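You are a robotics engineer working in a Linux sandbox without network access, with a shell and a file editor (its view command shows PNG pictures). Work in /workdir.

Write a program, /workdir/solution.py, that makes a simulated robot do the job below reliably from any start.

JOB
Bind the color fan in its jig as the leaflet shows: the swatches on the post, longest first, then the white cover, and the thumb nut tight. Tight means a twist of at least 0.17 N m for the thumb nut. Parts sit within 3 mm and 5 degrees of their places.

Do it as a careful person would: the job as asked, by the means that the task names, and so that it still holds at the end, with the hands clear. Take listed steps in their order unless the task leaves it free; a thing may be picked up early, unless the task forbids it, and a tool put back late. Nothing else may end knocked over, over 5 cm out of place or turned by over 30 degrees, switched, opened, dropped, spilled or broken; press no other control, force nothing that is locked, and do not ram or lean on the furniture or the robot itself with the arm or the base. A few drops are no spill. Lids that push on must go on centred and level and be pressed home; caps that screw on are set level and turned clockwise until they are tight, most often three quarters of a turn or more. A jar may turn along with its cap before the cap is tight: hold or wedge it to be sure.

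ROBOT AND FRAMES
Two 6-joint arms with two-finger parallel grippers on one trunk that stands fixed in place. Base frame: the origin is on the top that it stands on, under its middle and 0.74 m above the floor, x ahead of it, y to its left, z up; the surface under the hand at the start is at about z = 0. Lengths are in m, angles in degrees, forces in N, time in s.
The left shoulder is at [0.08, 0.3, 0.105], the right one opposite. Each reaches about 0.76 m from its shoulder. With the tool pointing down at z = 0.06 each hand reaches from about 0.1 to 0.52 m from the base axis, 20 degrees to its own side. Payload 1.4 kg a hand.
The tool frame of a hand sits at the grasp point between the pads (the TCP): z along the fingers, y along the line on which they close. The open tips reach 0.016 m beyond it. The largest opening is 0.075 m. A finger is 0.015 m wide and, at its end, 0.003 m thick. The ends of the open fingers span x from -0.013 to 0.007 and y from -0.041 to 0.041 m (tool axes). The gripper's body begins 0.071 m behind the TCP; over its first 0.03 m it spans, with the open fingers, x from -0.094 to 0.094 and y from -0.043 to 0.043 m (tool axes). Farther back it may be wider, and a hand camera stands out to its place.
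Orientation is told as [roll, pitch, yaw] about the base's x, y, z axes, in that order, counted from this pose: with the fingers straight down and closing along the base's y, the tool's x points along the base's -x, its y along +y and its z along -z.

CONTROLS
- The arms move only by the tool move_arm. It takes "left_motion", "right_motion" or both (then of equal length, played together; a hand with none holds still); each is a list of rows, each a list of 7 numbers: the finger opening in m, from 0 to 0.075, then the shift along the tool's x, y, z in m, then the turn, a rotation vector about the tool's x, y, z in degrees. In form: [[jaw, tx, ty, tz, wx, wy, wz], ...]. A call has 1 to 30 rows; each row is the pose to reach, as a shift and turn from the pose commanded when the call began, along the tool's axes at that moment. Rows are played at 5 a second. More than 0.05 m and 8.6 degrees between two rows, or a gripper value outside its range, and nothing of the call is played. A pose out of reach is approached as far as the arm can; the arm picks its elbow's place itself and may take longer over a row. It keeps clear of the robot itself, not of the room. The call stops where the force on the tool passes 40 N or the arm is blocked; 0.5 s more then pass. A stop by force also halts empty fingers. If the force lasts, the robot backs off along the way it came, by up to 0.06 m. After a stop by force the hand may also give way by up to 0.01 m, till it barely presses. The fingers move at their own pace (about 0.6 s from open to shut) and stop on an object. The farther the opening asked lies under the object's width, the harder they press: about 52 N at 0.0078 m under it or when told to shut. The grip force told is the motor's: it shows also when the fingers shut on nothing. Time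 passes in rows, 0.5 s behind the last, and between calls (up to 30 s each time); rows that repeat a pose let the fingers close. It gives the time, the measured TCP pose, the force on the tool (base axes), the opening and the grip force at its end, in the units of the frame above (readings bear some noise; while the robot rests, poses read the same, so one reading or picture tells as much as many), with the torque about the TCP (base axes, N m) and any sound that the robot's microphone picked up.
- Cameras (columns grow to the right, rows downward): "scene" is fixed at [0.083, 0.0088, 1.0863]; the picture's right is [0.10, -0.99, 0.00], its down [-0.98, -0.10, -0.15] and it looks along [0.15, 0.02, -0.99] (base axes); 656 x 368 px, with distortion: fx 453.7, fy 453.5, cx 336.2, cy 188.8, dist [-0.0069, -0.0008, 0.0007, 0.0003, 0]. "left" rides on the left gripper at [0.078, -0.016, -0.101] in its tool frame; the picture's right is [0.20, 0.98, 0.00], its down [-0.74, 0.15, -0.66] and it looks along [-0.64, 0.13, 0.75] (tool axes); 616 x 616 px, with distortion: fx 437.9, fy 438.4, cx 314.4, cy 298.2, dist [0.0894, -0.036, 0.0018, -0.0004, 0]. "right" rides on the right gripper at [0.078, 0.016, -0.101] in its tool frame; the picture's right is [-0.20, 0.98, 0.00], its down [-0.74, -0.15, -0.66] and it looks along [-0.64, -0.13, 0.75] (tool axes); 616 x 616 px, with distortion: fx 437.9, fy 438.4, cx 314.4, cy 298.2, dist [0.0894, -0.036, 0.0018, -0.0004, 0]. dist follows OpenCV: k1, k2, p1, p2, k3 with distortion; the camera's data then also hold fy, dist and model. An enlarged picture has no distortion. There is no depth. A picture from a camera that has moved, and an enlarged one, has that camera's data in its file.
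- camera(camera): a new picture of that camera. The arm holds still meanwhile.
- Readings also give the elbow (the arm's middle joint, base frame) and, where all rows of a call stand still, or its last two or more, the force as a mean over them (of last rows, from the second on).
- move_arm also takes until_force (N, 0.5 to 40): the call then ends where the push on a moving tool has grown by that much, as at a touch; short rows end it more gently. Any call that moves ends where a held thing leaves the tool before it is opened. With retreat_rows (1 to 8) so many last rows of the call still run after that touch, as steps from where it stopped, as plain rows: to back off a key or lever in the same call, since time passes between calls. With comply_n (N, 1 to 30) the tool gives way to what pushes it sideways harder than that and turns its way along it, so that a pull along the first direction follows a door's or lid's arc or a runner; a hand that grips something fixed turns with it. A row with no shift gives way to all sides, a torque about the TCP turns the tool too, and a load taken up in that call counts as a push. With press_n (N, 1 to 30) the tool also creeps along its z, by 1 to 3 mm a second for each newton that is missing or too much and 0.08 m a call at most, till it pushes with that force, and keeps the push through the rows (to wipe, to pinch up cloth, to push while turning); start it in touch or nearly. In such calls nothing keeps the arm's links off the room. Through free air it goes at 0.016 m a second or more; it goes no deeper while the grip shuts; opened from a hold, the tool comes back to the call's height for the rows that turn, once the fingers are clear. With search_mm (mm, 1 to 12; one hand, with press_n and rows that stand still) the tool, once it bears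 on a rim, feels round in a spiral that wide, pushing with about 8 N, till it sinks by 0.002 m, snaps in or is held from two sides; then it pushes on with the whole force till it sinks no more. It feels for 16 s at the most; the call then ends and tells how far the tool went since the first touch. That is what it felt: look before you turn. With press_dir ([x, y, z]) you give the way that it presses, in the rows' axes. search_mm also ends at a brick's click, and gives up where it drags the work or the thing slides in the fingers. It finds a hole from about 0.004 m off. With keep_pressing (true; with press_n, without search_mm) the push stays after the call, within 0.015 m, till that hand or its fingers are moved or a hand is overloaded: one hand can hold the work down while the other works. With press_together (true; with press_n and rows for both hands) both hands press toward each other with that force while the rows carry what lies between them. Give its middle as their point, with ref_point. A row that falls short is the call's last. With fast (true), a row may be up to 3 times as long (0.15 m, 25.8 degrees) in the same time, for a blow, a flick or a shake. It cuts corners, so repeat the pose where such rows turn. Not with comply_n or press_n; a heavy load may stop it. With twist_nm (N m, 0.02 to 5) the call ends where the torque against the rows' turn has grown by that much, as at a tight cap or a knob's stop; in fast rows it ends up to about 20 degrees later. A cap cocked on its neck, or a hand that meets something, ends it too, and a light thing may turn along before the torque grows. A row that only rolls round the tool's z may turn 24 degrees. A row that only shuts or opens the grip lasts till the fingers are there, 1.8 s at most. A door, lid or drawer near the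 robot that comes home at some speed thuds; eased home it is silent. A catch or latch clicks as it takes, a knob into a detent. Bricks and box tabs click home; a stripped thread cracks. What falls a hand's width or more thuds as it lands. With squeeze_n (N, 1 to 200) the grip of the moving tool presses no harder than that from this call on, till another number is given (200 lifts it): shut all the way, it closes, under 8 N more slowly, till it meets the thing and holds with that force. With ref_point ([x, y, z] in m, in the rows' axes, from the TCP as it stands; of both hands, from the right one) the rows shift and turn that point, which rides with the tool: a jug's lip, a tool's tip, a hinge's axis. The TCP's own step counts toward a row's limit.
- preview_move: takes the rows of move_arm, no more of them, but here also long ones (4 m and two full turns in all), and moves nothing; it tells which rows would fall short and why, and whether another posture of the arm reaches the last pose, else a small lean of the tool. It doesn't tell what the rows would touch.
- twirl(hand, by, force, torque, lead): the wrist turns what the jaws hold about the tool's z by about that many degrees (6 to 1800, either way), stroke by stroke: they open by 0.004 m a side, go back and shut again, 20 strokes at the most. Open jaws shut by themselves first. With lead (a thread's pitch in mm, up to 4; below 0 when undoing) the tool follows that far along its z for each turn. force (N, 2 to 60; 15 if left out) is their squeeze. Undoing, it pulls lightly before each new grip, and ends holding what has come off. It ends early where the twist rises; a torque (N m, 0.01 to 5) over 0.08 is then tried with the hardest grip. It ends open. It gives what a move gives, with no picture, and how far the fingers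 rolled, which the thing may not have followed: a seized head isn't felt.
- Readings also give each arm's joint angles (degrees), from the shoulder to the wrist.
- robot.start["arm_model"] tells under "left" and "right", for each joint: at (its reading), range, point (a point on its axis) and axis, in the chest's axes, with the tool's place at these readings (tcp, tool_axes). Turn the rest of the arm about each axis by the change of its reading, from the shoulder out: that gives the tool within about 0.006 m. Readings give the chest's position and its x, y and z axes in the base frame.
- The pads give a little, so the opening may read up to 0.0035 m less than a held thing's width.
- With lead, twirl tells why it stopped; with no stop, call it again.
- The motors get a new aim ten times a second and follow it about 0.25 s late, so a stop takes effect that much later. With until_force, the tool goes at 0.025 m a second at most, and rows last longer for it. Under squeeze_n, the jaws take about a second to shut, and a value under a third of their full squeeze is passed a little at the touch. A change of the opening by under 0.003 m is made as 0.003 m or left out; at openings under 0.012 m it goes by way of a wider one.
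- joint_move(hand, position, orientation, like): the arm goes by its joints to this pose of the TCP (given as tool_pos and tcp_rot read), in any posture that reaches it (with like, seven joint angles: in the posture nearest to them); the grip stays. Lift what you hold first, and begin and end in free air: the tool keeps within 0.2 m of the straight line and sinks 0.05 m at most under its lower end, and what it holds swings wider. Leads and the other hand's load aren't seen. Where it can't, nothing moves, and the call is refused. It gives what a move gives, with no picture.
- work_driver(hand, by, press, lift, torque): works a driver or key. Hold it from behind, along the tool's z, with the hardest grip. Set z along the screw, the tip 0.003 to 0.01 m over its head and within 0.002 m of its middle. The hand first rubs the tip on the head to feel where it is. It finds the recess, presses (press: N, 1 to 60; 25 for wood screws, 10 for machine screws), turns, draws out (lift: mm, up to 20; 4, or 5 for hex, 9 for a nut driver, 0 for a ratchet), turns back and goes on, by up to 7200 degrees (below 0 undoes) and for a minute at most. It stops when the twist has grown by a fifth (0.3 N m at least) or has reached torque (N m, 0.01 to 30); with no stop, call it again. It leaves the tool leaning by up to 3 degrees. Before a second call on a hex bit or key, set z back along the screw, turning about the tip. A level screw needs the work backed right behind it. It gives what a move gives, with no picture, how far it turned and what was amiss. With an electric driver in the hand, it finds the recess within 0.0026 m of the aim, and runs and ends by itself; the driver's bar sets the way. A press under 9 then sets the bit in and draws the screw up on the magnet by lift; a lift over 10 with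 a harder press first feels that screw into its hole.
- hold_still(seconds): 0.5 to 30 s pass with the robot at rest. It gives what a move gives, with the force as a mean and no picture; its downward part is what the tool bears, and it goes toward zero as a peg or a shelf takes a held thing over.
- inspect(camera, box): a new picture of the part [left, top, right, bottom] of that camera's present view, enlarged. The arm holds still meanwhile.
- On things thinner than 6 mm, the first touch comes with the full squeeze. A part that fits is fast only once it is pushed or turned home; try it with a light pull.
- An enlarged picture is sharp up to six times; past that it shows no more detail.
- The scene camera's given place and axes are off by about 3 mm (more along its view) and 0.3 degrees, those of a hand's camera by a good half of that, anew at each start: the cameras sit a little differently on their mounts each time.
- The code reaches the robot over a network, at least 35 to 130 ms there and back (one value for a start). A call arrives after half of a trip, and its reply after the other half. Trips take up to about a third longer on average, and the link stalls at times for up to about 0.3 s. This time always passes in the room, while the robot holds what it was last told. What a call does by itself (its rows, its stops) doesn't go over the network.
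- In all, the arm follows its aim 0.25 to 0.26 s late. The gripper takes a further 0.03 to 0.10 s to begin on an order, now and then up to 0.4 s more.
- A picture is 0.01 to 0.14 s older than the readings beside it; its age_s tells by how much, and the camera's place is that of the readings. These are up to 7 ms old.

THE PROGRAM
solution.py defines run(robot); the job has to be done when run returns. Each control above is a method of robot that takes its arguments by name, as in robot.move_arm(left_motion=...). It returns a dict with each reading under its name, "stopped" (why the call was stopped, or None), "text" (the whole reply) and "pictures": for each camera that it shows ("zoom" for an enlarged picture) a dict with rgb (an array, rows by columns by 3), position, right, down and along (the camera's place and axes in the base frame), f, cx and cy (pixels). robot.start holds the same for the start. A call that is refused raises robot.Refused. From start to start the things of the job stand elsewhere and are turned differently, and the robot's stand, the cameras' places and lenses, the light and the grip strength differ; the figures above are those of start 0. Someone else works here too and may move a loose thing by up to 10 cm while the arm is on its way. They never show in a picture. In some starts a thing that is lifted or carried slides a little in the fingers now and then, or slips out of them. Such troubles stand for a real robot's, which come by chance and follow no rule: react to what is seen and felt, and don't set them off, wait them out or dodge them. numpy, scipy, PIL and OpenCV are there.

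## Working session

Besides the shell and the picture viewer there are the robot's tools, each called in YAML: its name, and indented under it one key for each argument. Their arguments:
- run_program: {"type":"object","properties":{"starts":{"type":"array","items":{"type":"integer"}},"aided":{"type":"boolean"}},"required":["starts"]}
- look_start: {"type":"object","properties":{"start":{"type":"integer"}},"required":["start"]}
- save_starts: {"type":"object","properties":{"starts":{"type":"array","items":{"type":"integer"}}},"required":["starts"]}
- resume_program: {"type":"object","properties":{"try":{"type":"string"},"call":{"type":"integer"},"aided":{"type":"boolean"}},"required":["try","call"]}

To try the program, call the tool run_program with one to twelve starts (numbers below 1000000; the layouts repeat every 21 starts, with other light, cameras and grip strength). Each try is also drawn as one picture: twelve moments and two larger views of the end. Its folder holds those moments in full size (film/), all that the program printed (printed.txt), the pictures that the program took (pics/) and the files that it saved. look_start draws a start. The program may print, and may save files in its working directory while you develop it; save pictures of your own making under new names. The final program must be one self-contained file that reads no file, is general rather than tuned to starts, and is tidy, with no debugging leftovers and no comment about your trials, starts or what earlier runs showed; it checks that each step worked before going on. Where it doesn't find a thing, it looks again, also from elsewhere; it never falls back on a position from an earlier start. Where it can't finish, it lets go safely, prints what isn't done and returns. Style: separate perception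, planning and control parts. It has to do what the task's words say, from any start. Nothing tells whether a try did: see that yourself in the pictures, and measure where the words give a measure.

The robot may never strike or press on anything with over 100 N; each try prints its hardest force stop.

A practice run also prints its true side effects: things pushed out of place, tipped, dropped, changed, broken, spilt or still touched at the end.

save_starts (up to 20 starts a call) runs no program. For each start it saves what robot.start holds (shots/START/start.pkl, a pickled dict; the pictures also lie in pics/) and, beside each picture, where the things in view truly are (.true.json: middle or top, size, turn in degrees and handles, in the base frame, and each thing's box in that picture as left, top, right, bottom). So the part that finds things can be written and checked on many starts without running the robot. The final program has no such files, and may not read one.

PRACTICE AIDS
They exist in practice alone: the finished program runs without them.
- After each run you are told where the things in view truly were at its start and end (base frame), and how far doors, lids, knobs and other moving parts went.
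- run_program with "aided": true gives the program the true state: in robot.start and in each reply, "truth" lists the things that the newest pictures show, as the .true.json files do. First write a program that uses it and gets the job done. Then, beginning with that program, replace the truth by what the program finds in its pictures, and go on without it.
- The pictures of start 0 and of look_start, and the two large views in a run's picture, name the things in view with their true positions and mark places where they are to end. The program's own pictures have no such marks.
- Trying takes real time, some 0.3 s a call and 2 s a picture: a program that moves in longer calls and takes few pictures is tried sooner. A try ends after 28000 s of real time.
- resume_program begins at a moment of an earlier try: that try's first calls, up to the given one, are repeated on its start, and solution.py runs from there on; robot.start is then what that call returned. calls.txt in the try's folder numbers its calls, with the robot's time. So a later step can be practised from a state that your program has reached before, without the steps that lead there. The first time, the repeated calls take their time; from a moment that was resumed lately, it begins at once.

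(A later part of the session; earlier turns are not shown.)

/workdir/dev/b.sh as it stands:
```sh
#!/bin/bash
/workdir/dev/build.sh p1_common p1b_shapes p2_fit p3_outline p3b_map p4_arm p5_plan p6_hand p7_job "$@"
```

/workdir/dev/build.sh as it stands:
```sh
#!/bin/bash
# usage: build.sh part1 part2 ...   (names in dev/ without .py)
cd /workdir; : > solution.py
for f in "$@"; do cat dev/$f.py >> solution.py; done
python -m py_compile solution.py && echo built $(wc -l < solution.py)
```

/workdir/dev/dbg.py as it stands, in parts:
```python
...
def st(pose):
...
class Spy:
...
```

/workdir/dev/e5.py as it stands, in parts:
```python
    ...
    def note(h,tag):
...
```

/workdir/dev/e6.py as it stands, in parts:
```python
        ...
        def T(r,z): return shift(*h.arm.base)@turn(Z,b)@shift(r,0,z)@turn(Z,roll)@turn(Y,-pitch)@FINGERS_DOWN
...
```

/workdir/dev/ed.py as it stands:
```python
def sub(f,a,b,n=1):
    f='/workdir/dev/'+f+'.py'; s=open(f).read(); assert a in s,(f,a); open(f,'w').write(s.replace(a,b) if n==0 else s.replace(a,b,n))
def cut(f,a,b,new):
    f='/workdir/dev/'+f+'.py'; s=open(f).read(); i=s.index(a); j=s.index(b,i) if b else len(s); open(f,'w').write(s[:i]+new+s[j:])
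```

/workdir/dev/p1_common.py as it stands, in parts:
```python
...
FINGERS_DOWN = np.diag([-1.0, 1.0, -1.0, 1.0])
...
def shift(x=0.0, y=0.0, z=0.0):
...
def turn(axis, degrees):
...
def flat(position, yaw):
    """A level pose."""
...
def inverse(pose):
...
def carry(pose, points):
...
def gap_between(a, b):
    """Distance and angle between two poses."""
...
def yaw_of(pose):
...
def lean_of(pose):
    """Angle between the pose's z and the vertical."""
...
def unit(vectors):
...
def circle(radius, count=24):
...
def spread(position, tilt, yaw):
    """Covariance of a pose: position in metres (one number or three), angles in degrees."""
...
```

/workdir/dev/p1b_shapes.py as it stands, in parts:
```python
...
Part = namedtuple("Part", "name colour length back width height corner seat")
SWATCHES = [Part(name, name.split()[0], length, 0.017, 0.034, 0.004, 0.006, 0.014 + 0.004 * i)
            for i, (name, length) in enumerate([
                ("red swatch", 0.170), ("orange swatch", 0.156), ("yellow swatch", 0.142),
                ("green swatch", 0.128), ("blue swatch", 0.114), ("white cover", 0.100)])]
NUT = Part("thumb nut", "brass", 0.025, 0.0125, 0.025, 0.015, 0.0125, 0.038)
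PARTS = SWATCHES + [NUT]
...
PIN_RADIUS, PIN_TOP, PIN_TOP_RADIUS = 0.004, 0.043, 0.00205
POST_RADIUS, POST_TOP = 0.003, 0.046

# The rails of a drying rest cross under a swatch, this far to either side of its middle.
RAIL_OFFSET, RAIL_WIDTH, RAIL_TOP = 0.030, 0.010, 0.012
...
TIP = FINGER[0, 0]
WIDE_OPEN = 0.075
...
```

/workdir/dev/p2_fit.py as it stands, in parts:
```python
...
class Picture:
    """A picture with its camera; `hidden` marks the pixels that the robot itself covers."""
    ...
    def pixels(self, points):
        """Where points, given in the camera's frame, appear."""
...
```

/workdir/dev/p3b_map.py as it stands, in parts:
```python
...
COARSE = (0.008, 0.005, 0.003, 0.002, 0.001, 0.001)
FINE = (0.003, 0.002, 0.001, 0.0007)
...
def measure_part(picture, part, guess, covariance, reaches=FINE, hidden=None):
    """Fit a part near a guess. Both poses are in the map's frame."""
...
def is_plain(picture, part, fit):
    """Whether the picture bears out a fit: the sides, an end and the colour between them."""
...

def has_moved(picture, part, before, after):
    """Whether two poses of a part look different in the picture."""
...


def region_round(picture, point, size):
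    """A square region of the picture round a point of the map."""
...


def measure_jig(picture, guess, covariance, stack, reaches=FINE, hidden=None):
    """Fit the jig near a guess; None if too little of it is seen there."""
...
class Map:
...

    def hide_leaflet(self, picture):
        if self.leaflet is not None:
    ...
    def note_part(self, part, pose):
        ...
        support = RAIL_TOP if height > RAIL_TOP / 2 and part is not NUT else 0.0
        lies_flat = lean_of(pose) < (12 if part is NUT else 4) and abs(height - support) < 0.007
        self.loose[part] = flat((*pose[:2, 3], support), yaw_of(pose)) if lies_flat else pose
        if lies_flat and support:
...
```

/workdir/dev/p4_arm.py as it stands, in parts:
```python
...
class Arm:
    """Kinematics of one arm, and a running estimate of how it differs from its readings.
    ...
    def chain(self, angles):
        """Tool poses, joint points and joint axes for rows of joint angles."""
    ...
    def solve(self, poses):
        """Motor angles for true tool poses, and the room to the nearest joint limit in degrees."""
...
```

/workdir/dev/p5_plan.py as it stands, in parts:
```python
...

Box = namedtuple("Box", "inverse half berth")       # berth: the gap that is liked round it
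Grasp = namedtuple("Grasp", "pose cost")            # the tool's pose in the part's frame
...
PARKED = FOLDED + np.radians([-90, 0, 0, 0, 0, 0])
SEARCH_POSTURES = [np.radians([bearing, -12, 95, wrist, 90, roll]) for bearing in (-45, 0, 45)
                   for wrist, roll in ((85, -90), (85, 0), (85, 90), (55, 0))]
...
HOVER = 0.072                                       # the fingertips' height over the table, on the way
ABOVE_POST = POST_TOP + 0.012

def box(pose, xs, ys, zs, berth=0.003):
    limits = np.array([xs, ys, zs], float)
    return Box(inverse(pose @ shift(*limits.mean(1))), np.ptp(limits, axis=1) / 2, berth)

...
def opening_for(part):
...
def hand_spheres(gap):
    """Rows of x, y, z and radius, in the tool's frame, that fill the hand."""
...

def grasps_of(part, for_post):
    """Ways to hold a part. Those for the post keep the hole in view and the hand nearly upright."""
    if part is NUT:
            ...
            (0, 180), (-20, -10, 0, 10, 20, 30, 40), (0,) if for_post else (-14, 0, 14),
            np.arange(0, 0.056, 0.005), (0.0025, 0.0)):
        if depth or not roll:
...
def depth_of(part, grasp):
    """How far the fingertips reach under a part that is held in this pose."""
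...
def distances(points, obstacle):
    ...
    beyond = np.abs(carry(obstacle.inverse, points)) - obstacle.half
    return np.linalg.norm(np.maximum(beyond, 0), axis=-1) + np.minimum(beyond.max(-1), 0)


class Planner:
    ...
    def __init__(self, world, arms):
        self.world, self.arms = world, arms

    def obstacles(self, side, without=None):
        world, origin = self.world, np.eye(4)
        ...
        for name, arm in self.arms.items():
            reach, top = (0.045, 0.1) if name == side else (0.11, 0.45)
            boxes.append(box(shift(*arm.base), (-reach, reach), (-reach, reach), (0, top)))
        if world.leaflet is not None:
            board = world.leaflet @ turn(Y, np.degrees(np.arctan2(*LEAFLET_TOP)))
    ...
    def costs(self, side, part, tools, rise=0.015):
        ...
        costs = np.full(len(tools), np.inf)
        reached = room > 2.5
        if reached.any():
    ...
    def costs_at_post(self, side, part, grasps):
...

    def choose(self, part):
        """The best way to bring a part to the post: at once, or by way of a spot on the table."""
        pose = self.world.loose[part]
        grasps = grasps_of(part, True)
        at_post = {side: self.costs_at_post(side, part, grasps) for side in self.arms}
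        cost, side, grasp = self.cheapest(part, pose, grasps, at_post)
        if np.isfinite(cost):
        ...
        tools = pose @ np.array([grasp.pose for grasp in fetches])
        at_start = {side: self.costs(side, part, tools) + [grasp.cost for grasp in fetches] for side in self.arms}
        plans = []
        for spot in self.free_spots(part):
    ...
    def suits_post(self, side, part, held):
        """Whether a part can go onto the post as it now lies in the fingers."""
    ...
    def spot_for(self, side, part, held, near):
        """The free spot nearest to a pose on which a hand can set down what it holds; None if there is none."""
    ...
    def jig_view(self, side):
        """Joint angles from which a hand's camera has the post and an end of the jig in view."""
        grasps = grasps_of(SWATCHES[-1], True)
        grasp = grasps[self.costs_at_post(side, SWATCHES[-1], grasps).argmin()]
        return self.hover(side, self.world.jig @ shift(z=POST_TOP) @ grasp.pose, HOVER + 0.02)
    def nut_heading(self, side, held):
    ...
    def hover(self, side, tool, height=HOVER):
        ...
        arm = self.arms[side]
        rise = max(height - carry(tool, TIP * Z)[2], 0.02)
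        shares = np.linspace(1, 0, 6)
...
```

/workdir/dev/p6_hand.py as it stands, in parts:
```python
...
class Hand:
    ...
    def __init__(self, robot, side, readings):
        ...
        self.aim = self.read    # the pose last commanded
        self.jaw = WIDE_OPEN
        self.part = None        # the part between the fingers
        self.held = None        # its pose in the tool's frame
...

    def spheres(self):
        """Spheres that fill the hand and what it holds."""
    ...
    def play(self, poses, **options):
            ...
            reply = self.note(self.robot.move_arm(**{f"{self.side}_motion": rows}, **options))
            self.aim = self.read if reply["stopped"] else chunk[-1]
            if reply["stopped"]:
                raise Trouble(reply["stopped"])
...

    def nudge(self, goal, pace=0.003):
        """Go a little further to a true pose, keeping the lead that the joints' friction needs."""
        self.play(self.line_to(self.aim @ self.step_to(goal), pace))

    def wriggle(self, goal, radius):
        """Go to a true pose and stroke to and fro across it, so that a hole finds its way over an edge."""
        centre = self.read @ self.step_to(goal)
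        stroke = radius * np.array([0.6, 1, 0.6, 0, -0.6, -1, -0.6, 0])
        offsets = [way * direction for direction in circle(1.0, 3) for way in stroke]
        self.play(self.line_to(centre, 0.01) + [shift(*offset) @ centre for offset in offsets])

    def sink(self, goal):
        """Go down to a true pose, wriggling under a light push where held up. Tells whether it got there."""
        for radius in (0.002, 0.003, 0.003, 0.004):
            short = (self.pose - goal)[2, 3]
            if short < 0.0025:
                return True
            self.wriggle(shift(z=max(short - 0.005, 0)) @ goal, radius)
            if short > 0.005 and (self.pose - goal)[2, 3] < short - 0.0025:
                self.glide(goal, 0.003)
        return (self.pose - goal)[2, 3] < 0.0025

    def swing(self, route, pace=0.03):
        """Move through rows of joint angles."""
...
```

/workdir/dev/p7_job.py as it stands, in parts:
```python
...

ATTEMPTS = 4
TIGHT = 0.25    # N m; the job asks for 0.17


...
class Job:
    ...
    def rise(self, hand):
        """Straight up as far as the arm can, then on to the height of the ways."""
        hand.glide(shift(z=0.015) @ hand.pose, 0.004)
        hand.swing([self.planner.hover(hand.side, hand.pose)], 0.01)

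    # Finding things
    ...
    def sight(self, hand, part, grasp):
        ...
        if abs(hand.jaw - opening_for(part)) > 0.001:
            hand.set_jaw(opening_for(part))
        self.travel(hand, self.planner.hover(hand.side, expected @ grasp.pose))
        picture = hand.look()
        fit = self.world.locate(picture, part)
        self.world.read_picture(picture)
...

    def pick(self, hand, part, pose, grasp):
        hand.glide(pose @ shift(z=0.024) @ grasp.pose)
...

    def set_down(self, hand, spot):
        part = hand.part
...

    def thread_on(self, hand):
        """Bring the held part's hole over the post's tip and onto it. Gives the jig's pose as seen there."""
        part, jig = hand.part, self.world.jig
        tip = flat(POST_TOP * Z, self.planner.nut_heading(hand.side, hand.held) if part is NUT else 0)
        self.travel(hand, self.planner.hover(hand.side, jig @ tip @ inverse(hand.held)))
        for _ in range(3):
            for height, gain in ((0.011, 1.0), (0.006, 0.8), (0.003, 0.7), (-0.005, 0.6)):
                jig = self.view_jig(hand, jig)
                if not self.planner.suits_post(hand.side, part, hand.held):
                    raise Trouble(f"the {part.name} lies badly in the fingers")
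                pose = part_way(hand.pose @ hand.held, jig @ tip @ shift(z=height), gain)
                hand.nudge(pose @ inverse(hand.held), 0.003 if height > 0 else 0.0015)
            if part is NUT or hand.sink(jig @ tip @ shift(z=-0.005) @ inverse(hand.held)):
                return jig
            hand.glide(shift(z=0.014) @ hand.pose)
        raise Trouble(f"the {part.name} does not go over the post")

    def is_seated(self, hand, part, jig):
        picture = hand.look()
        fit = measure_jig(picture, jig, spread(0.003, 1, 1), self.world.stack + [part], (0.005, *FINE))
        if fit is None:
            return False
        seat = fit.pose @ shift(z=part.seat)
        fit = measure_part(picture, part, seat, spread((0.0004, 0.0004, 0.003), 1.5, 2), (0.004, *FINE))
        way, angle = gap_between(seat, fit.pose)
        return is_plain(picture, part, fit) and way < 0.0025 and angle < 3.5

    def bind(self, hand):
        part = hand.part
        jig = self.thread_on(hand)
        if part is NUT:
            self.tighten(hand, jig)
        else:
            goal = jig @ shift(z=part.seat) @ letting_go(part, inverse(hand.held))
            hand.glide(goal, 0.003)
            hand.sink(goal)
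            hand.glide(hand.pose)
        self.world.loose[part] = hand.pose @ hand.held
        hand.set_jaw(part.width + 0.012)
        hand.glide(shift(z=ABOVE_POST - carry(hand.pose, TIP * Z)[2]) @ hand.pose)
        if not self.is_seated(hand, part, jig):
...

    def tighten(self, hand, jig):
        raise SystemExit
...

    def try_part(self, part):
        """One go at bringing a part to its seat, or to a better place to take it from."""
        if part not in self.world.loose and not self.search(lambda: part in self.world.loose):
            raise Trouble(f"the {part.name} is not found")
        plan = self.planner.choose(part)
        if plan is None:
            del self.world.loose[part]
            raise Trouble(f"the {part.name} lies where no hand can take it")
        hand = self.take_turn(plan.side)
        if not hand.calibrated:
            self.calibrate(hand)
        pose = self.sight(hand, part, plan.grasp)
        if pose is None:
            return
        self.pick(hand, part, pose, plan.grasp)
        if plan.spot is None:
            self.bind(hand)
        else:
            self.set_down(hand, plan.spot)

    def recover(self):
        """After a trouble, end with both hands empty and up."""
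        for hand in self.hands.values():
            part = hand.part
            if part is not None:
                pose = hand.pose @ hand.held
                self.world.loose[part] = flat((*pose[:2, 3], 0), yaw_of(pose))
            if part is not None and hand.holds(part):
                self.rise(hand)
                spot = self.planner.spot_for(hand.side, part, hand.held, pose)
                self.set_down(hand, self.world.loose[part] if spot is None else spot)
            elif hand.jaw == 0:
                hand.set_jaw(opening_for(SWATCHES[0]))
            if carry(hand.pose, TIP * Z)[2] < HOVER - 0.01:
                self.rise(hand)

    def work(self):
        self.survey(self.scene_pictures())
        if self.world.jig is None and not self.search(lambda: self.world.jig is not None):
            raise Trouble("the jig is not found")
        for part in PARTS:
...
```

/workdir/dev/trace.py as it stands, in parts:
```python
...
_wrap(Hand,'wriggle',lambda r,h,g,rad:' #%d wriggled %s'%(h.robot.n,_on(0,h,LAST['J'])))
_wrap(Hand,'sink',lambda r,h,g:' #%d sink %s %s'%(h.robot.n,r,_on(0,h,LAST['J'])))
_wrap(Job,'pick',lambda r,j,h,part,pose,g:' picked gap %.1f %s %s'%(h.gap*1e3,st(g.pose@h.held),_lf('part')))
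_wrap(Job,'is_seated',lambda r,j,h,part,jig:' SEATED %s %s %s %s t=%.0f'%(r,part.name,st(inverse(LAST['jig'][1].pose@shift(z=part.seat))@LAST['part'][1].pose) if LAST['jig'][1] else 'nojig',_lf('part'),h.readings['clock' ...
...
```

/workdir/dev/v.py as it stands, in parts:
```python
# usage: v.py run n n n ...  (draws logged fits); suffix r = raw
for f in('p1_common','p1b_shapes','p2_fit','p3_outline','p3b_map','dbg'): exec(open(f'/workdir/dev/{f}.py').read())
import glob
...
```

View /workdir/m.png

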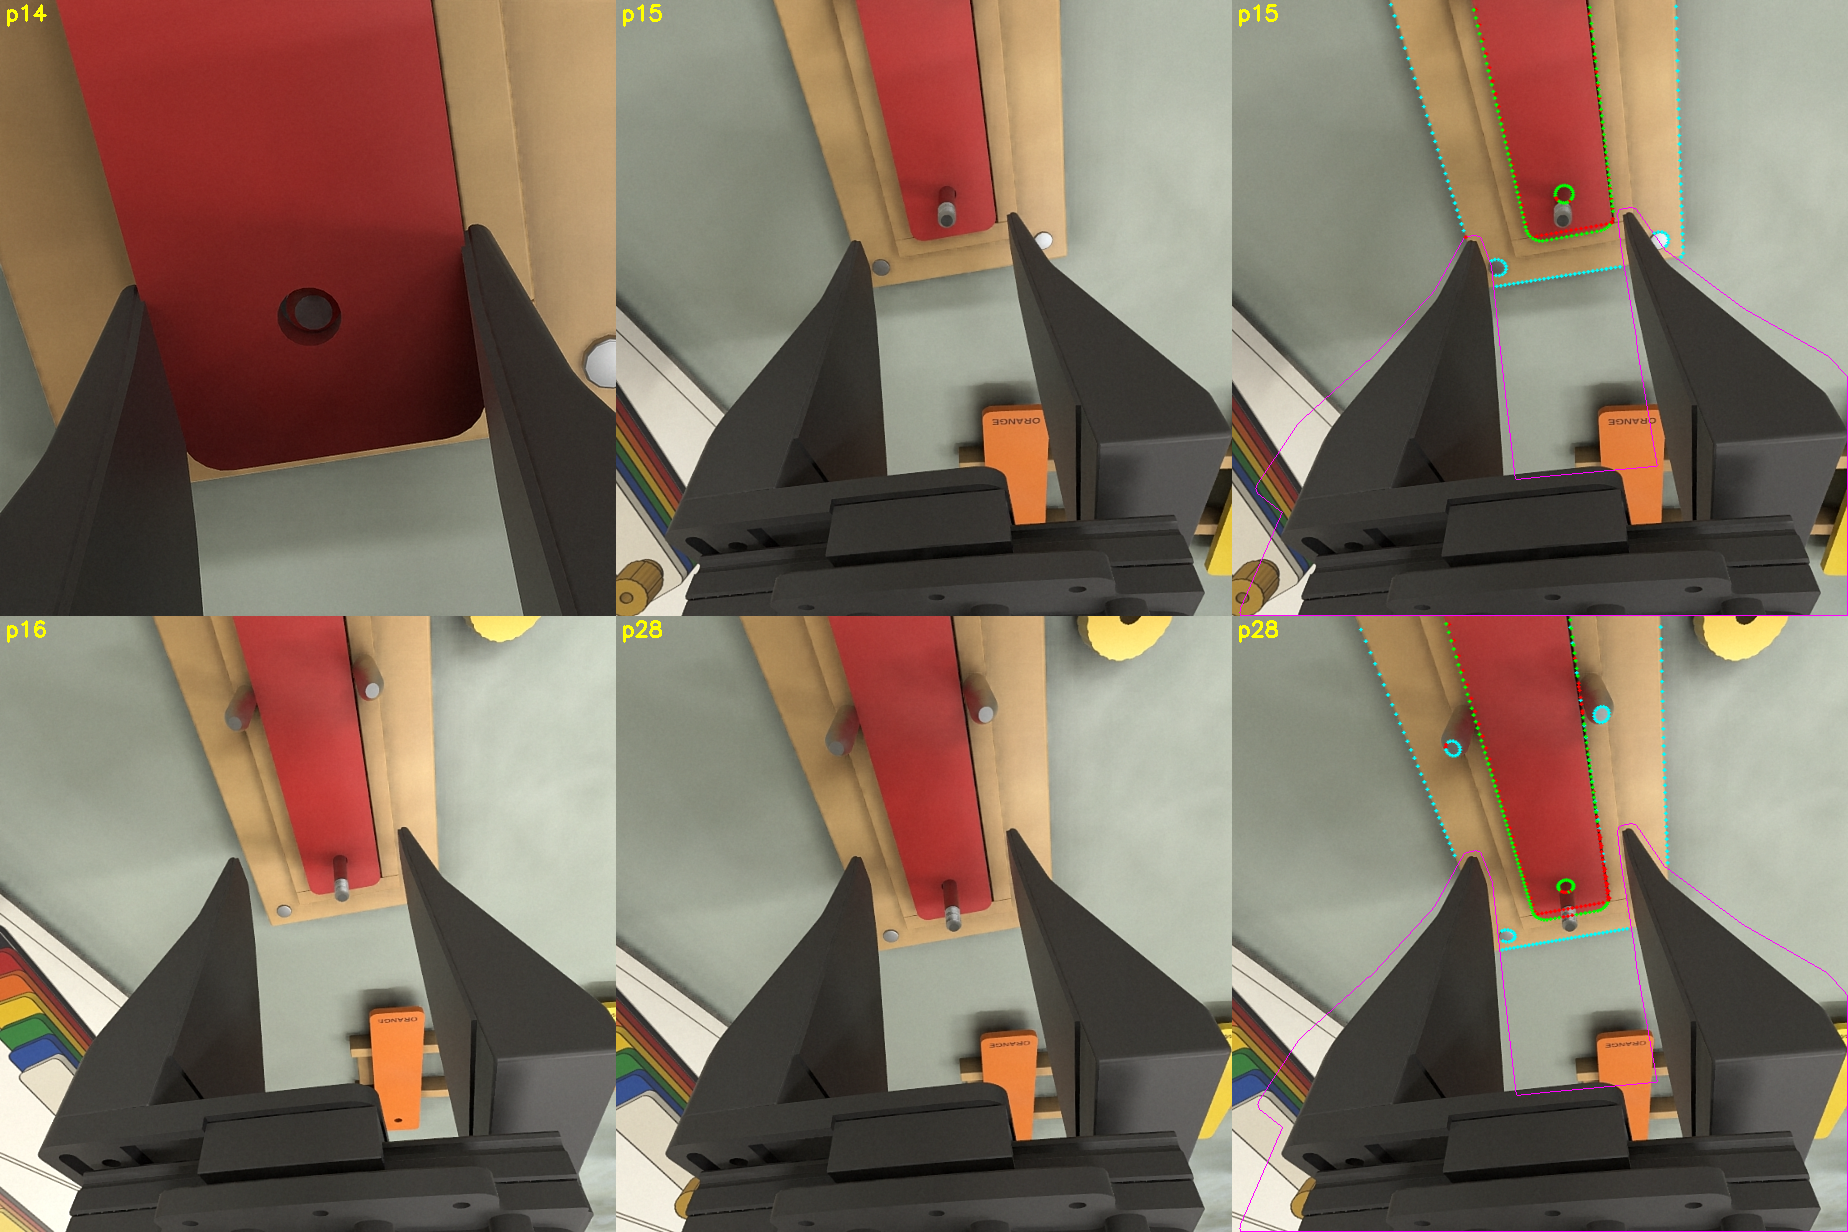

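```bash
cd /workdir/dev; cat > w1.py <<'E'
exec(open('/workdir/dev/v.py').read().split("if __name__")[0])
for f in('p4_arm','p5_plan'): exec(open(f'/workdir/dev/{f}.py').read())
import re
def seg(P,a,b):
    t=np.clip((P-a)@(b-a)/((b-a)@(b-a)),0,1); return np.linalg.norm(P-a-t[:,None]*(b-a),axis=1)
for s in(0,19):
    S=pickle.load(open(f'/workdir/shots/{s}/start.pkl','rb'))
    for side,pitch,roll,poses,t in pickle.load(open(f'/workdir/runs/017_start{s}/probe.pkl','rb')):
        a=Arm(S['arm_model'][side],np.array(S['chest position'])); a.errors*=0
        m=re.search(r'\(row (\d+): ([^;]*)',t)
        if not m: print(side,pitch,roll,t[:80]); continue
        k=int(m.group(1))-1; q,room=a.solve([poses[k]]); T,pts,_=a.chain(q); sp=hand_spheres(0.05); C=carry(T[0],sp[:,:3])
        col=seg(C,a.base,a.base+0.105*Z)-sp[:,3]; up=seg(C,pts[0,1],pts[0,2])-sp[:,3]
        print(side[0],pitch,roll,'r %.3f'%np.hypot(*(poses[k][:2,3]-a.base[:2])),m.group(2)[-18:],'room %.0f'%room[0],'col %.0f @%s'%(col.min()*1e3,(sp[col.argmin(),:3]*1e3).round().astype(int)),'upper %.0f'%(up.min()*1e3))
E
python w1.py
```

```text
r 0 -90 r 0.130 t the robot's body room 27 col 74 @[-12 -30 -84] upper 55
r 0 -60 r 0.115 t the robot's body room 28 col 66 @[  85  -16 -109] upper 52
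r 0 -30 r 0.085 t the robot's body room 25 col 15 @[  85  -16 -109] upper 1
r 0 0 r 0.155 t the robot's body room 34 col 51 @[  85  -16 -109] upper 30
r 0 30 r 0.150 t the robot's body room 33 col 53 @[  85   16 -109] upper 35
r 0 60 r 0.115 t the robot's body room 28 col 66 @[  85   16 -109] upper 52
r 0 90 r 0.125 t the robot's body room 26 col 69 @[-12  30 -84] upper 50
r -20 -90 r 0.125 t the robot's body room 27 col 76 @[ -4 -39 -60] upper 57
r -20 -60 r 0.090 t the robot's body room 23 col 55 @[  85  -16 -109] upper 30
right -20 -30 every row is in reach
r -20 0 r 0.220 s at the shoulder) room -2 col 203 @[  85  -16 -109] upper 84
r -20 30 r 0.120 t the robot's body room 24 col 65 @[  85   16 -109] upper 29
r -20 60 r 0.110 t the robot's body room 25 col 69 @[  85   16 -109] upper 44
r -20 90 r 0.135 t the robot's body room 28 col 85 @[ -4  39 -60] upper 66
r 20 -90 r 0.130 t the robot's body room 21 col 75 @[-12 -30 -84] upper 55
r 20 -60 r 0.130 t the robot's body room 25 col 68 @[-12 -30 -84] upper 49
r 20 -30 r 0.115 t the robot's body room 21 col 17 @[  85  -16 -109] upper 17
r 20 0 r 0.200 t the robot's body room 30 col 56 @[  85  -16 -109] upper 37
r 20 30 r 0.175 t the robot's body room 28 col 51 @[  85   16 -109] upper 35
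r 20 60 r 0.130 t the robot's body room 25 col 68 @[-12  30 -84] upper 49
r 20 90 r 0.130 t the robot's body room 21 col 75 @[-12  30 -84] upper 55
l 0 -90 r 0.125 t the robot's body room 26 col 69 @[-12 -30 -84] upper 50
l 0 -60 r 0.115 t the robot's body room 28 col 66 @[  85  -16 -109] upper 52
l 0 -30 r 0.150 t the robot's body room 33 col 53 @[  85  -16 -109] upper 35
l 0 0 r 0.155 t the robot's body room 34 col 51 @[  85  -16 -109] upper 30
l 0 30 r 0.080 t the robot's body room 25 col 15 @[  85   16 -109] upper 0
l 0 60 r 0.115 t the robot's body room 28 col 66 @[  85   16 -109] upper 52
l 0 90 r 0.130 t the robot's body room 27 col 74 @[-12  30 -84] upper 55
l -20 -90 r 0.135 t the robot's body room 28 col 85 @[ -4 -39 -60] upper 66
l -20 -60 r 0.110 t the robot's body room 25 col 69 @[  85  -16 -109] upper 44
l -20 -30 r 0.120 t the robot's body room 24 col 65 @[  85  -16 -109] upper 29
l -20 0 r 0.220 s at the shoulder) room -2 col 203 @[  85   16 -109] upper 84
left -20 30 every row is in reach
l -20 60 r 0.090 t the robot's body room 23 col 55 @[  85   16 -109] upper 30
l -20 90 r 0.125 t the robot's body room 27 col 76 @[ -4  39 -60] upper 57
l 20 -90 r 0.130 t the robot's body room 21 col 75 @[-12 -30 -84] upper 55
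l 20 -60 r 0.130 t the robot's body room 25 col 68 @[-12 -30 -84] upper 49
l 20 -30 r 0.175 t the robot's body room 28 col 51 @[  85  -16 -109] upper 35
l 20 0 r 0.195 t the robot's body room 30 col 51 @[  85  -16 -109] upper 32
l 20 30 r 0.120 t the robot's body room 21 col 18 @[  85   16 -109] upper 16
l 20 60 r 0.130 t the robot's body room 25 col 68 @[-12  30 -84] upper 49
l 20 90 r 0.130 t the robot's body room 21 col 75 @[-12  30 -84] upper 55
```

```bash
cd /workdir/dev; cat > w2.py <<'E'
exec(open('/workdir/dev/v.py').read().split("if __name__")[0])
for r in('015_start0','015_start19'):
    run=rundir(r); P=pics(run); last=None
    for n,e in enumerate(P):
        if not e['part']: last=None; continue
        part=PN[e['part']]; fs=[f for k,f in e['fits'] if k==part.name]
        if not fs: continue
        rel=inverse(e['pose'])@fs[-1]; held=e['mount']@rel
        if e['region'] is not None: print('      zoom',st(held@FINGERS_DOWN)[:22],'pitch %.1f'%np.degrees(np.arcsin(held[2,0]))); continue
        p=Picture.__new__(Picture); p.focal,p.centre,p.dist=e['focal'],e['centre'],e['dist']
        pts=np.array([(0,0,0.004),(-0.017,0,0.004),(part.length-0.017,0,0.004)]); uv=p.pixels(carry(rel,pts))
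        if r[-1]=='0' or part.name=='red swatch': print(n,part.colour[:3],st(held)[:22],'pitch %.1f'%np.degrees(np.arcsin(held[2,0])),'' if last is None else np.linalg.norm(uv-last,axis=1).round(1))
        last=uv
    break
E
python w2.py | head -70
```

```text
6 red [-19.78  -0.18  13.87  pitch 0.1 
      zoom [-19.66  -0.13  13.56  pitch 0.4
8 red [-19.58  -0.20  13.65  pitch 0.2 [0.1 0.2 5.3]
9 red [-19.37  -0.13  13.45  pitch 0.2 [0.1 0.2 5.9]
10 red [-18.68   0.11  12.66  pitch -0.3 [ 0.4  0.3 34.3]
      zoom [-18.78   0.06  12.56  pitch -0.2
12 red [-18.05   0.28  11.97  pitch -0.6 [ 0.2  0.1 28.6]
      zoom [-18.13   0.17  11.83  pitch -0.5
22 ora [ 14.40  -0.17  10.76  pitch 10.1 
      zoom [ 14.32  -0.09  10.71  pitch 10.1
24 ora [ 14.36  -0.17  10.77  pitch 10.1 [0.1 0.1 0.2]
25 ora [ 14.40  -0.16  10.74  pitch 10.2 [0.1 0.1 0.1]
26 ora [ 14.47  -0.20  10.60  pitch 10.2 [0.1 0.1 0. ]
27 ora [ 14.46  -0.18  10.63  pitch 10.2 [0.1 0.1 0. ]
34 yel [  9.21  -0.10  13.45  pitch 9.9 
      zoom [  9.17  -0.05  13.31  pitch 9.9
36 yel [  9.55  -0.15  12.84  pitch 10.1 [0.1 0.2 0.5]
37 yel [  9.35  -0.15  13.22  pitch 11.0 [0.1 0.9 3.9]
      zoom [  9.25  -0.06  13.20  pitch 10.9
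39 yel [  9.45  -0.15  13.07  pitch 11.0 [0.1 0.1 0. ]
40 yel [  9.46  -0.17  13.05  pitch 11.0 [0.1 0.1 0. ]
48 gre [-34.33  -0.18  11.89  pitch 0.2 
      zoom [-34.23  -0.06  11.57  pitch 0.3
50 gre [-34.50  -0.23  12.08  pitch 0.4 [0.2 0.1 1.2]
51 gre [-34.05  -0.12  11.65  pitch 0.2 [0.2 0.1 3. ]
52 gre [-33.62   0.04  11.25  pitch 0.3 [0.3 0.3 3. ]
      zoom [-33.62   0.11  11.00  pitch 0.0
54 gre [-34.19  -0.16  11.80  pitch 0.3 [0.3 0.3 4. ]
      zoom [-34.21  -0.04  11.57  pitch 0.3
63 blu [-34.87  -0.18  22.74  pitch -10.0 
      zoom [-34.92  -0.09  22.57  pitch -9.9
65 blu [-34.81  -0.13  22.49  pitch -9.8 [0.3 0.4 0.6]
66 blu [-34.28   0.18  21.75  pitch -10.6 [0.8 0.6 1.6]
      zoom [-33.61   0.31  21.08  pitch -10.5
68 blu [-34.04   0.22  21.57  pitch -10.9 [0.1 0.3 0.3]
      zoom [-33.42   0.37  20.87  pitch -10.8
70 blu [-34.45   0.04  22.23  pitch -10.3 [0.5 0.2 1.3]
      zoom [-34.85  -0.08  22.50  pitch -10.0
72 blu [-34.51   0.12  21.92  pitch -10.0 [0.7 0.8 0.4]
73 blu [-34.76  -0.01  22.27  pitch -9.7 [0.4 0.2 0.8]
74 blu [-34.26   0.22  21.53  pitch -10.4 [0.6 0.3 1.7]
      zoom [-33.55   0.39  20.83  pitch -10.4
76 blu [-34.20   0.18  21.71  pitch -10.5 [0.4 0.5 0.2]
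      zoom [-34.02   0.24  21.37  pitch -10.3
84 whi [-34.14   0.07  11.77  pitch 0.6 
      zoom [-34.11   0.16  11.57  pitch 0.8
86 whi [-34.01   0.09  11.52  pitch 0.5 [0.3 0.3 0.2]
93 whi [-35.18  -0.27  17.62  pitch -0.2 
      zoom [-34.79  -0.10  17.19  pitch 0.1
95 whi [-34.09   0.27  15.79  pitch 0.9 [1.4 2.4 5. ]
      zoom [-33.91   0.13  16.53  pitch 0.5
97 whi [-34.00  -0.03  16.86  pitch -0.1 [2.1 2.8 0.6]
98 whi [-34.00  -0.03  16.81  pitch -0.1 [0.1 0.1 0.1]
99 whi [-34.09  -0.07  16.83  pitch 0.1 [0.2 0.2 0.4]
106 whi [-34.77  -0.05  13.82  pitch 0.1 
```

```bash
cd /workdir/dev; python - <<'E'
exec(open('ed.py').read())
sub('p1b_shapes','POST_RADIUS, POST_TOP = 0.003, 0.046','POST_RADIUS, POST_TOP = 0.003, 0.046\nPOST_STEP = 0.036   # here the shank ends and the thinner thread begins')
# perception
cut('p3b_map','def has_moved','def region_round','''def has_moved(picture, before, after):
    """Whether two poses of a part differ in what a picture tells well: across the view, and in their turn."""
    across = np.cross(unit(before[:3, 3] - picture.pose[:3, 3]), (after - before)[:3, 3])
    return np.linalg.norm(across) > 0.0006 or gap_between(before, after)[1] > 1.5


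''')
sub('p3b_map','''    def hide_leaflet(self''','''    def is_on_post(self, pose):
        """Whether a part in this pose has the post in its hole."""
        x, y, z = carry(inverse(self.jig), pose[:3, 3])
        return np.hypot(x, y) < 0.006 and z < POST_TOP - 0.003 and lean_of(pose) < 15

    def hide_leaflet(self''')
sub('p3b_map','''abs(height - support) < 0.007
''','''abs(height - support) < 0.007 \\
            and not self.is_on_post(pose)
''')
# planning
sub('p5_plan','''Box = namedtuple("Box", "inverse half berth")       # berth: the gap that is liked round it''','''Box = namedtuple("Box", "inverse half berth skin")  # berth: the gap that is liked round its rounded skin''')
sub('p5_plan','''def box(pose, xs, ys, zs, berth=0.003):''','''def box(pose, xs, ys, zs, berth=0.003, skin=0.0):''')
sub('p5_plan','''np.ptp(limits, axis=1) / 2, berth)''','''np.ptp(limits, axis=1) / 2, berth, skin)''')
sub('p5_plan','''np.minimum(beyond.max(-1), 0)
''','''np.minimum(beyond.max(-1), 0) - obstacle.skin
''')
sub('p5_plan','''            reach, top = (0.045, 0.1) if name == side else (0.11, 0.45)
            boxes.append(box(shift(*arm.base), (-reach, reach), (-reach, reach), (0, top)))
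''','''            radius, top = (0.083, 0.105) if name == side else (0.125, 0.4)
            boxes.append(box(shift(*arm.base), (0, 0), (0, 0), (0, top), skin=radius))
''')
cut('p5_plan','SEARCH_POSTURES =','OUTWARD','''SEARCH_POSTURES = [np.radians([bearing, -28, 105, 84, 90, roll]) for bearing in (45, 0, -45) for roll in (-90, 0, 90)]
''')
sub('p5_plan','''def grasps_of(part, for_post):
    """Ways to hold a part. Those for the post keep the hole in view and the hand nearly upright."""''','''def grasps_of(part, for_post, shallow=False):
    """Ways to hold a part. Those for the post keep the hole in view and the hand nearly upright.

    Shallow ones do not reach under the part. The cover needs them: its seat is just under the post's step.
    """''')
sub('p5_plan','''            np.arange(0, 0.056, 0.005), (0.0025, 0.0)):''','''            np.arange(0, 0.056, 0.005), (0.0,) if shallow or (for_post and part is COVER) else (0.0025, 0.0)):''')
sub('p1b_shapes','NUT = Part(','COVER = SWATCHES[-1]\nNUT = Part(')
sub('p5_plan','''        self.world, self.arms = world, arms
''','''        self.world, self.arms = world, arms
        self.failures = []  # parts with the plans that did not work out
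''')
sub('p5_plan','reached = room > 2.5','reached = room > 3.5')
sub('p5_plan','''        grasps = grasps_of(part, True)
        at_post = {side: self.costs_at_post(side, part, grasps) for side in self.arms}
''','''        grasps = grasps_of(part, True, self.world.is_on_post(pose))
        at_post = {side: self.costs_at_post(side, part, grasps) + self.distrust(side, part, grasps)
                   for side in self.arms}
''')
sub('p5_plan','''        at_start = {side: self.costs(side, part, tools) + [grasp.cost for grasp in fetches] for side in self.arms}
''','''        at_start = {side: self.costs(side, part, tools) + self.distrust(side, part, fetches)
                    + [grasp.cost for grasp in fetches] for side in self.arms}
''')
sub('p5_plan','''    def choose(self, part):''','''    def distrust(self, side, part, grasps):
        """Further costs for grasps that are like those that have failed."""
        poses = np.array([grasp.pose for grasp in grasps])
        costs = np.zeros(len(poses))
        for failed_part, plan in self.failures:
            if failed_part is part and plan.side == side:
                unlike = (poses - plan.grasp.pose) / (0.4, 0.4, 0.4, 0.02)
                costs += np.exp(-0.5 * np.sum(unlike ** 2, (1, 2)))
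        return costs

    def choose(self, part):''')
sub('p5_plan','grasps_of(SWATCHES[-1], True)','grasps_of(COVER, True)')
sub('p5_plan','self.costs_at_post(side, SWATCHES[-1], grasps)','self.costs_at_post(side, COVER, grasps)')
# hand
sub('p6_hand','''        self.jaw = WIDE_OPEN
''','''        self.lead = 0.0         # by how much that lay above the tool, when last in free air
        self.jaw = WIDE_OPEN
''')
sub('p6_hand','''            self.aim = self.read if reply["stopped"] else chunk[-1]
''','''            self.aim = self.read if reply["stopped"] or "out of reach" in reply["text"] else chunk[-1]
''')
cut('p6_hand','    def nudge','    def swing','''    def nudge(self, goal, pace=0.003):
        """From free air, go a little further to a true pose, keeping the lead that the joints' friction needs."""
        self.lead = (self.aim - self.read)[2, 3]
        self.play(self.line_to(self.aim @ self.step_to(goal), pace))

    def aim_anew(self, goal):
        """The command for a true pose, when the last nudge has been held up on its way down."""
        return shift(z=self.lead - (self.aim - self.read)[2, 3]) @ self.aim @ self.step_to(goal)

    def dab(self, goal, lift):
        """Take the push off what holds the hand up, and come down anew toward a true pose."""
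        aim = self.aim_anew(goal)
        self.play([shift(z=lift) @ self.aim] + [shift(z=share * lift) @ aim for share in np.linspace(1, 0, 6)])

    def wriggle(self, goal, radius):
        """Push toward a true pose and stroke to and fro across it, so that a hole finds its way over an edge."""
        aim = self.aim_anew(goal)
        stroke = radius * np.array([0.7, 1, 0.3, -0.7, -1, -0.3])
        self.play([shift(*way * direction) @ aim for direction in circle(1.0, 3) for way in stroke] + [aim])

''')
# job
cut('p7_job','    def pick(self','    def set_down','''    def grip(self, hand, part, pose, grasp):
        """Come down on a part and shut the fingers on it."""
        hand.glide(pose @ shift(z=0.022) @ grasp.pose)
        for height in (0.008, 0.0, 0.0, 0.0, 0.0, 0.0):
            pose = self.follow(hand, part, pose)
            goal = pose @ shift(z=height) @ grasp.pose
            miss = np.abs((inverse(pose) @ (hand.pose - goal))[:3, 3])
            if not height and (miss < (0.002, 0.002, 0.001)).all():
                break
            hand.nudge(part_way(hand.pose, goal, 0.8))
        if miss.max() > 0.004:
            raise Trouble(f"the hand does not get to the {part.name}")
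        if abs(depth_of(part, grasp.pose)) < 0.001 and pose[2, 3] < RAIL_TOP / 2:
            hand.nudge(shift(z=-0.0015) @ hand.pose)
        held = inverse(hand.pose) @ pose
        hand.set_jaw(0)
        if not hand.holds(part):
            raise Trouble(f"the fingers missed the {part.name}")
        hand.part, hand.held = part, shift(y=-held[1, 3]) @ held

    def check_hold(self, hand, picture, anew=False):
        """See whether the part has slid in the fingers; if so, measure in an enlargement how it lies."""
        part, before = hand.part, hand.pose @ hand.held
        fits = (measure_part(picture, part, before, doubt, reaches)
                for doubt, reaches in ((spread(0.002, 2, 1.5), FINE), (spread(0.008, 8, 4), COARSE)))
        fit = next((fit for fit in fits if is_plain(picture, part, fit)), None)
        if fit is None or not hand.holds(part):
            raise Trouble(f"the {part.name} is not seen in the fingers")
        if anew or has_moved(picture, before, fit.pose):
            middle = (carry(fit.pose, part.height * Z) + carry(hand.pose, TIP * Z)) / 2
            closer = hand.look(region_round(picture, middle, 210))
            doubt = fit.covariance + spread(0.001, 0.3, 0.3)
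            fit = measure_part(closer, part, fit.pose, doubt, (0.0008, 0.0005, 0.0003))
            hand.held = inverse(hand.pose) @ fit.pose

''')
cut('p7_job','    def thread_on','    def tighten','''    def thread_on(self, hand):
        """Bring the held part's hole over the post's tip and onto it. Gives the jig's pose as seen there."""
        part, jig = hand.part, self.world.jig
        tip = flat(POST_TOP * Z, self.planner.nut_heading(hand.side, hand.held) if part is NUT else 0)

        def toward(offset, gain):
            pose = part_way(hand.pose @ hand.held, jig @ shift(*offset) @ tip, gain)
            return pose @ inverse(hand.held)

        self.travel(hand, self.planner.hover(hand.side, jig @ tip @ inverse(hand.held)))
        for height, gain in ((0.011, 1.0), (0.004, 0.7), (-0.006, 0.6)):
            jig = self.view_jig(hand, jig)
            if not self.planner.suits_post(hand.side, part, hand.held):
                raise Trouble(f"the {part.name} lies badly in the fingers")
            hand.nudge(toward((0, 0, height), gain), 0.003 if height > 0 else 0.002)
        for x, y in DABS:
            if hand.height_over(jig) < POST_TOP - 0.003:
                return jig
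            jig = self.view_jig(hand, jig)
            hand.dab(toward((x, y, -0.006), 0.75), 0.010)
        raise Trouble(f"the {part.name} does not go over the post")

    def lower(self, hand, jig):
        """Take a swatch down the post, past the step, and let go of it over its seat."""
        def toward(height):
            return part_way(hand.pose @ hand.held, jig @ shift(z=height), 0.6) @ inverse(hand.held)

        part = hand.part
        hand.nudge(toward(POST_STEP - 0.005), 0.002)
        for radius in (0.002, 0.003, 0.002, 0.003):
            if hand.height_over(jig) > POST_STEP - 0.0009:
                hand.dab(toward(POST_STEP - 0.005), 0.008)
            if hand.height_over(jig) > POST_STEP - 0.0009:
                hand.wriggle(toward(POST_STEP - 0.004), radius)
        release = part.seat + max(0.0, depth_of(part, inverse(hand.held)))
        if release + 0.002 < hand.height_over(jig) < POST_STEP - 0.0009:
            hand.nudge(toward(release))
        self.world.loose[part] = hand.pose @ hand.held
        hand.set_jaw(part.width + 0.012)

    def is_seated(self, hand, part, jig):
        picture = hand.look()
        fit = measure_jig(picture, jig, spread(0.003, 1, 1), self.world.stack + [part], (0.005, *FINE))
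        if fit is None:
            return False
        seat = fit.pose @ shift(z=part.seat)
        fit = measure_part(picture, part, seat, spread((0.0004, 0.0004, 0.003), 1.5, 2), (0.004, *FINE))
        way, angle = gap_between(seat, fit.pose)
        return is_plain(picture, part, fit) and way < 0.0045 and angle < 3.5

    def bind(self, hand, jig):
        """Finish with a held part that has the post in its hole."""
        part = hand.part
        if part is NUT:
            self.tighten(hand, jig)
        else:
            self.lower(hand, jig)
        hand.glide(shift(z=ABOVE_POST - carry(hand.pose, TIP * Z)[2]) @ hand.pose)
        if not self.is_seated(hand, part, jig):
            raise Trouble(f"the {part.name} is not seen on its seat")
        self.world.add_to_stack(part)

''')
sub('p3b_map','''    def hide_leaflet(self''','''    def add_to_stack(self, part):
        self.stack.append(part)
        del self.loose[part]

    def hide_leaflet(self''')
sub('p6_hand','''    def spheres(self):''','''    def height_over(self, jig):
        """How high the held part is in the frame of the jig."""
        return (inverse(jig) @ self.pose @ self.held)[2, 3]

    def spheres(self):''')
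sub('p7_job','ATTEMPTS = 4\n','''ATTEMPTS = 4
DABS = 0.0016 * np.array([(0, 0), (0, 0), (1, 0), (-1, 0), (0, 1), (0, -1), (0, 0), (1.8, 0), (-1.8, 0), (0, 0)])
''')
cut('p7_job','    def try_part','    def work','''    def try_part(self, part):
        """One go at bringing a part to its seat, or to a better place to take it from."""
        if part not in self.world.loose and not self.search(lambda: part in self.world.loose):
            raise Trouble(f"the {part.name} is not found")
        plan = self.planner.choose(part)
        if plan is None:
            del self.world.loose[part]
            raise Trouble(f"the {part.name} lies where no hand can take it")
        try:
            self.carry_out(plan, part)
        except Trouble:
            self.planner.failures.append((part, plan))
            raise

    def carry_out(self, plan, part):
        hand = self.take_turn(plan.side)
        if not hand.calibrated:
            self.calibrate(hand)
        pose = self.sight(hand, part, plan.grasp)
        if pose is None:
            return
        if not self.world.is_on_post(pose):
            self.grip(hand, part, pose, plan.grasp)
            self.rise(hand)
            self.check_hold(hand, hand.look(), True)
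            if plan.spot is None:
                self.bind(hand, self.thread_on(hand))
            else:
                self.set_down(hand, plan.spot)
        elif part is not NUT and self.is_seated(hand, part, self.world.jig):
            self.world.add_to_stack(part)
        else:  # it hangs on the post; lifting it could take the whole fan out of the jig
            self.grip(hand, part, pose, plan.grasp)
            self.bind(hand, self.view_jig(hand, self.world.jig))
        self.rise(hand)

    def recover(self):
        """After a trouble, end with both hands empty and up."""
        for hand in self.hands.values():
            part = hand.part
            if part is not None:
                pose = hand.pose @ hand.held
                on_post = self.world.is_on_post(pose)
                self.world.loose[part] = pose if on_post else flat((*pose[:2, 3], 0), yaw_of(pose))
                if hand.holds(part) and not on_post:
                    self.rise(hand)
                    spot = self.planner.spot_for(hand.side, part, hand.held, pose)
                    self.set_down(hand, self.world.loose[part] if spot is None else spot)
            if hand.jaw == 0:
                hand.set_jaw(opening_for(COVER))
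            self.rise(hand)

''')
sub('p7_job','''        hand.set_jaw(opening_for(part))
        self.rise(hand)

    # Work''','''        hand.set_jaw(opening_for(part))

    # Work''')
sub('p7_job','''        """Straight up as far as the arm can, then on to the height of the ways."""
        hand.glide(shift(z=0.015) @ hand.pose, 0.004)
        hand.swing([self.planner.hover(hand.side, hand.pose)], 0.01)
''','''        """Straight up out of the things, then on to the height of the ways."""
        height = carry(hand.pose, TIP * Z)[2]
        if height < POST_TOP:
            hand.glide(shift(z=0.015) @ hand.pose, 0.004)
        if height < HOVER - 0.008:
            hand.swing([self.planner.hover(hand.side, hand.pose)], 0.01)
''')
sub('p5_plan','rise = max(height - carry(tool, TIP * Z)[2], 0.02)','rise = max(height - carry(tool, TIP * Z)[2], 0.01)')
# trace
sub('trace',"""_wrap(Hand,'sink',lambda r,h,g:' #%d sink %s %s'%(h.robot.n,r,_on(0,h,LAST['J'])))
_wrap(Job,'pick',lambda r,j,h,part,pose,g:' picked gap %.1f %s %s'%(h.gap*1e3,st(g.pose@h.held),_lf('part')))""","""_wrap(Hand,'dab',lambda r,h,g,l:' #%d dabbed %s'%(h.robot.n,_on(0,h,LAST['J'])))
_wrap(Hand,'nudge',lambda r,h,g,p=0:' #%d nudged %s'%(h.robot.n,_on(0,h,LAST['J'])) if h.part and h.height_over(LAST['J'])<0.048 else None)
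_wrap(Job,'check_hold',lambda r,j,h,p,anew=False:' held %s depth %.1f %s'%(st(h.held)[:21],depth_of(h.part,inverse(h.held))*1e3,_lf('part')) if anew or LAST['part'][0]!=p.n else None)""")
E
cat >> trace.py <<'E'
def resume_job(robot,folder,start,call):
    S=pickle.load(open(f'/workdir/shots/{start}/start.pkl','rb')); now={k:v for k,v in robot.start.items() if k not in('pictures','arm_model')}
    R=Spy(robot); R.start=S; j=Job(R); s=pickle.load(open(f'/workdir/runs/{folder}/states.pkl','rb'))[call]; _restore(j,s)
    for h in j.hands.values(): h.readings.update(now); h.aim=h.read
    if 'left_tool_pos' not in now: h.note(R.hold_still(seconds=0.5))
    for h in j.hands.values(): h.aim=h.read
    if 'aim' in s: j.hands[s['side']].aim=s['aim']
    return j,s
E
python z1.py 0 3 5 9 10 11 14 18 19 2>&1 | cut -c1-330
```

```text
 0 | r x 20 h-180 p -0 | l x 15 h  0 p 10 | r x 40 h-180 p 10 | r x 35 h-180 p -0 | r x 35 h-180 p 10 | r x 35 h-180 p -0 d-0.0 | r x 0 h 60 p -0 d-4.0 2s
 3 | r x 20 h-180 p -0 | l x 15 h  0 p 10 | r x 40 h-180 p 40 | r x 35 h-180 p -0 | l x 25 h  0 p 10 | r x 35 h-180 p -0 d-0.0 | r x 0 h  0 p -0 d-4.0 2s
 5 | r x 15 h  0 p 10 | r x 10 h  0 p -0 | r x 40 h-180 p 10 | r x 0 h -9 p 40 r 11 d5.7 -> (0.35 -0.24 -45) r x 15 h  0 p -0 d-0.0 | r x 35 h-180 p -0 | r x 20 h  0 p -0 d-0.0 | r x 0 h 110 p 45 d-4.0 -> (0.32 -0.03 -170) r x 0 h-110 p -0 d-4.0 7s
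 9 | r x 15 h  0 p -0 | r x 50 h-180 p -0 | r x 55 h  0 p-20 -> (0.23 -0.12 -45) r x 35 h-180 p -0 d-0.0 | r x 0 h  0 p 20 | r x 35 h-180 p -0 | r x 20 h  0 p -0 d-0.0 | r x 0 h  0 p -0 d-4.0 6s
10 | r x 20 h-180 p -0 | l x 10 h  0 p 10 | l x 5 h  0 p 10 | r x 35 h-180 p -0 | r x 35 h-180 p 20 | r x 35 h-180 p -0 d-0.0 | r x 0 h 120 p -0 d-4.0 2s
11 | r x 15 h  0 p 30 | r x 10 h-180 p-10 | r x 45 h-180 p-20 | r x 0 h -9 p 40 r 11 d5.7 -> (0.41 -0.30 -45) r x 15 h  0 p -0 d-0.0 | r x 35 h-180 p-20 | r x 20 h  0 p 20 d-0.0 | r x 0 h  0 p -0 d-4.0 4s
14 | r x 20 h-180 p -0 | l x 15 h  0 p 10 | l x 10 h  0 p 10 | r x 35 h-180 p -0 | l x 25 h  0 p 10 | r x 35 h-180 p -0 d-0.0 | r x 0 h  0 p -0 d-4.0 2s
18 | r x 15 h  0 p 30 | r x 10 h  0 p -0 | r x 40 h  0 p -0 | r x 5 h  0 p 40 -> (0.41 -0.30 -45) r x 15 h  0 p -0 d-0.0 | r x 25 h  0 p -0 | r x 20 h  0 p 30 d-0.0 | r x 0 h  0 p -0 d-4.0 4s
19 | r x 0 h-180 p-10 | l x 10 h  0 p 10 | l x 5 h  0 p 10 | r x 0 h-180 p-10 | r x 35 h-180 p 10 | r x 40 h  0 p-20 d-0.0 | r x 0 h -60 p -0 d-4.0 2s
```

```bash
cd /workdir/dev; cat > e7.py <<'E'

DABS=DABS[:2]
def _work(j):
    j.survey(j.scene_pictures()); plan=j.planner.choose(NUT); h=j.take_turn(plan.side); j.calibrate(h)
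    pose=j.sight(h,NUT,plan.grasp); j.grip(h,NUT,pose,plan.grasp); j.rise(h); j.check_hold(h,h.look(),True)
    try: j.thread_on(h)
    except Trouble: pass
    jig=LAST['J']; STATES[j.robot.n]=dict(_state(j),jig=jig,aim=h.aim,side=h.side); print('STATE',j.robot.n); h.look()
    for kw in (dict(by=120,lead=1),dict(by=360,lead=1),dict(by=360,lead=1,torque=0.25),dict(by=720,lead=1,torque=0.25)):
        r=h.note(j.robot.twirl(hand=h.side,force=15,**kw)); h.aim=h.read
        print('#%d'%j.robot.n,kw,r['stopped'],[l for l in r['text'].split('\n') if not l.startswith(('left_','right_','chest'))],_on(j,h,jig),'gap %.1f'%(h.gap*1e3))
        p=h.look(); f=measure_part(p,NUT,h.pose@h.held,spread(0.004,5,1),COARSE); print('  nut',st(inverse(jig)@f.pose),_fs(f)); h.look(region_round(p,f.pose[:3,3],200))
Job.work=_work
E
./b.sh dbg trace e7
```

```text
built 1828
```

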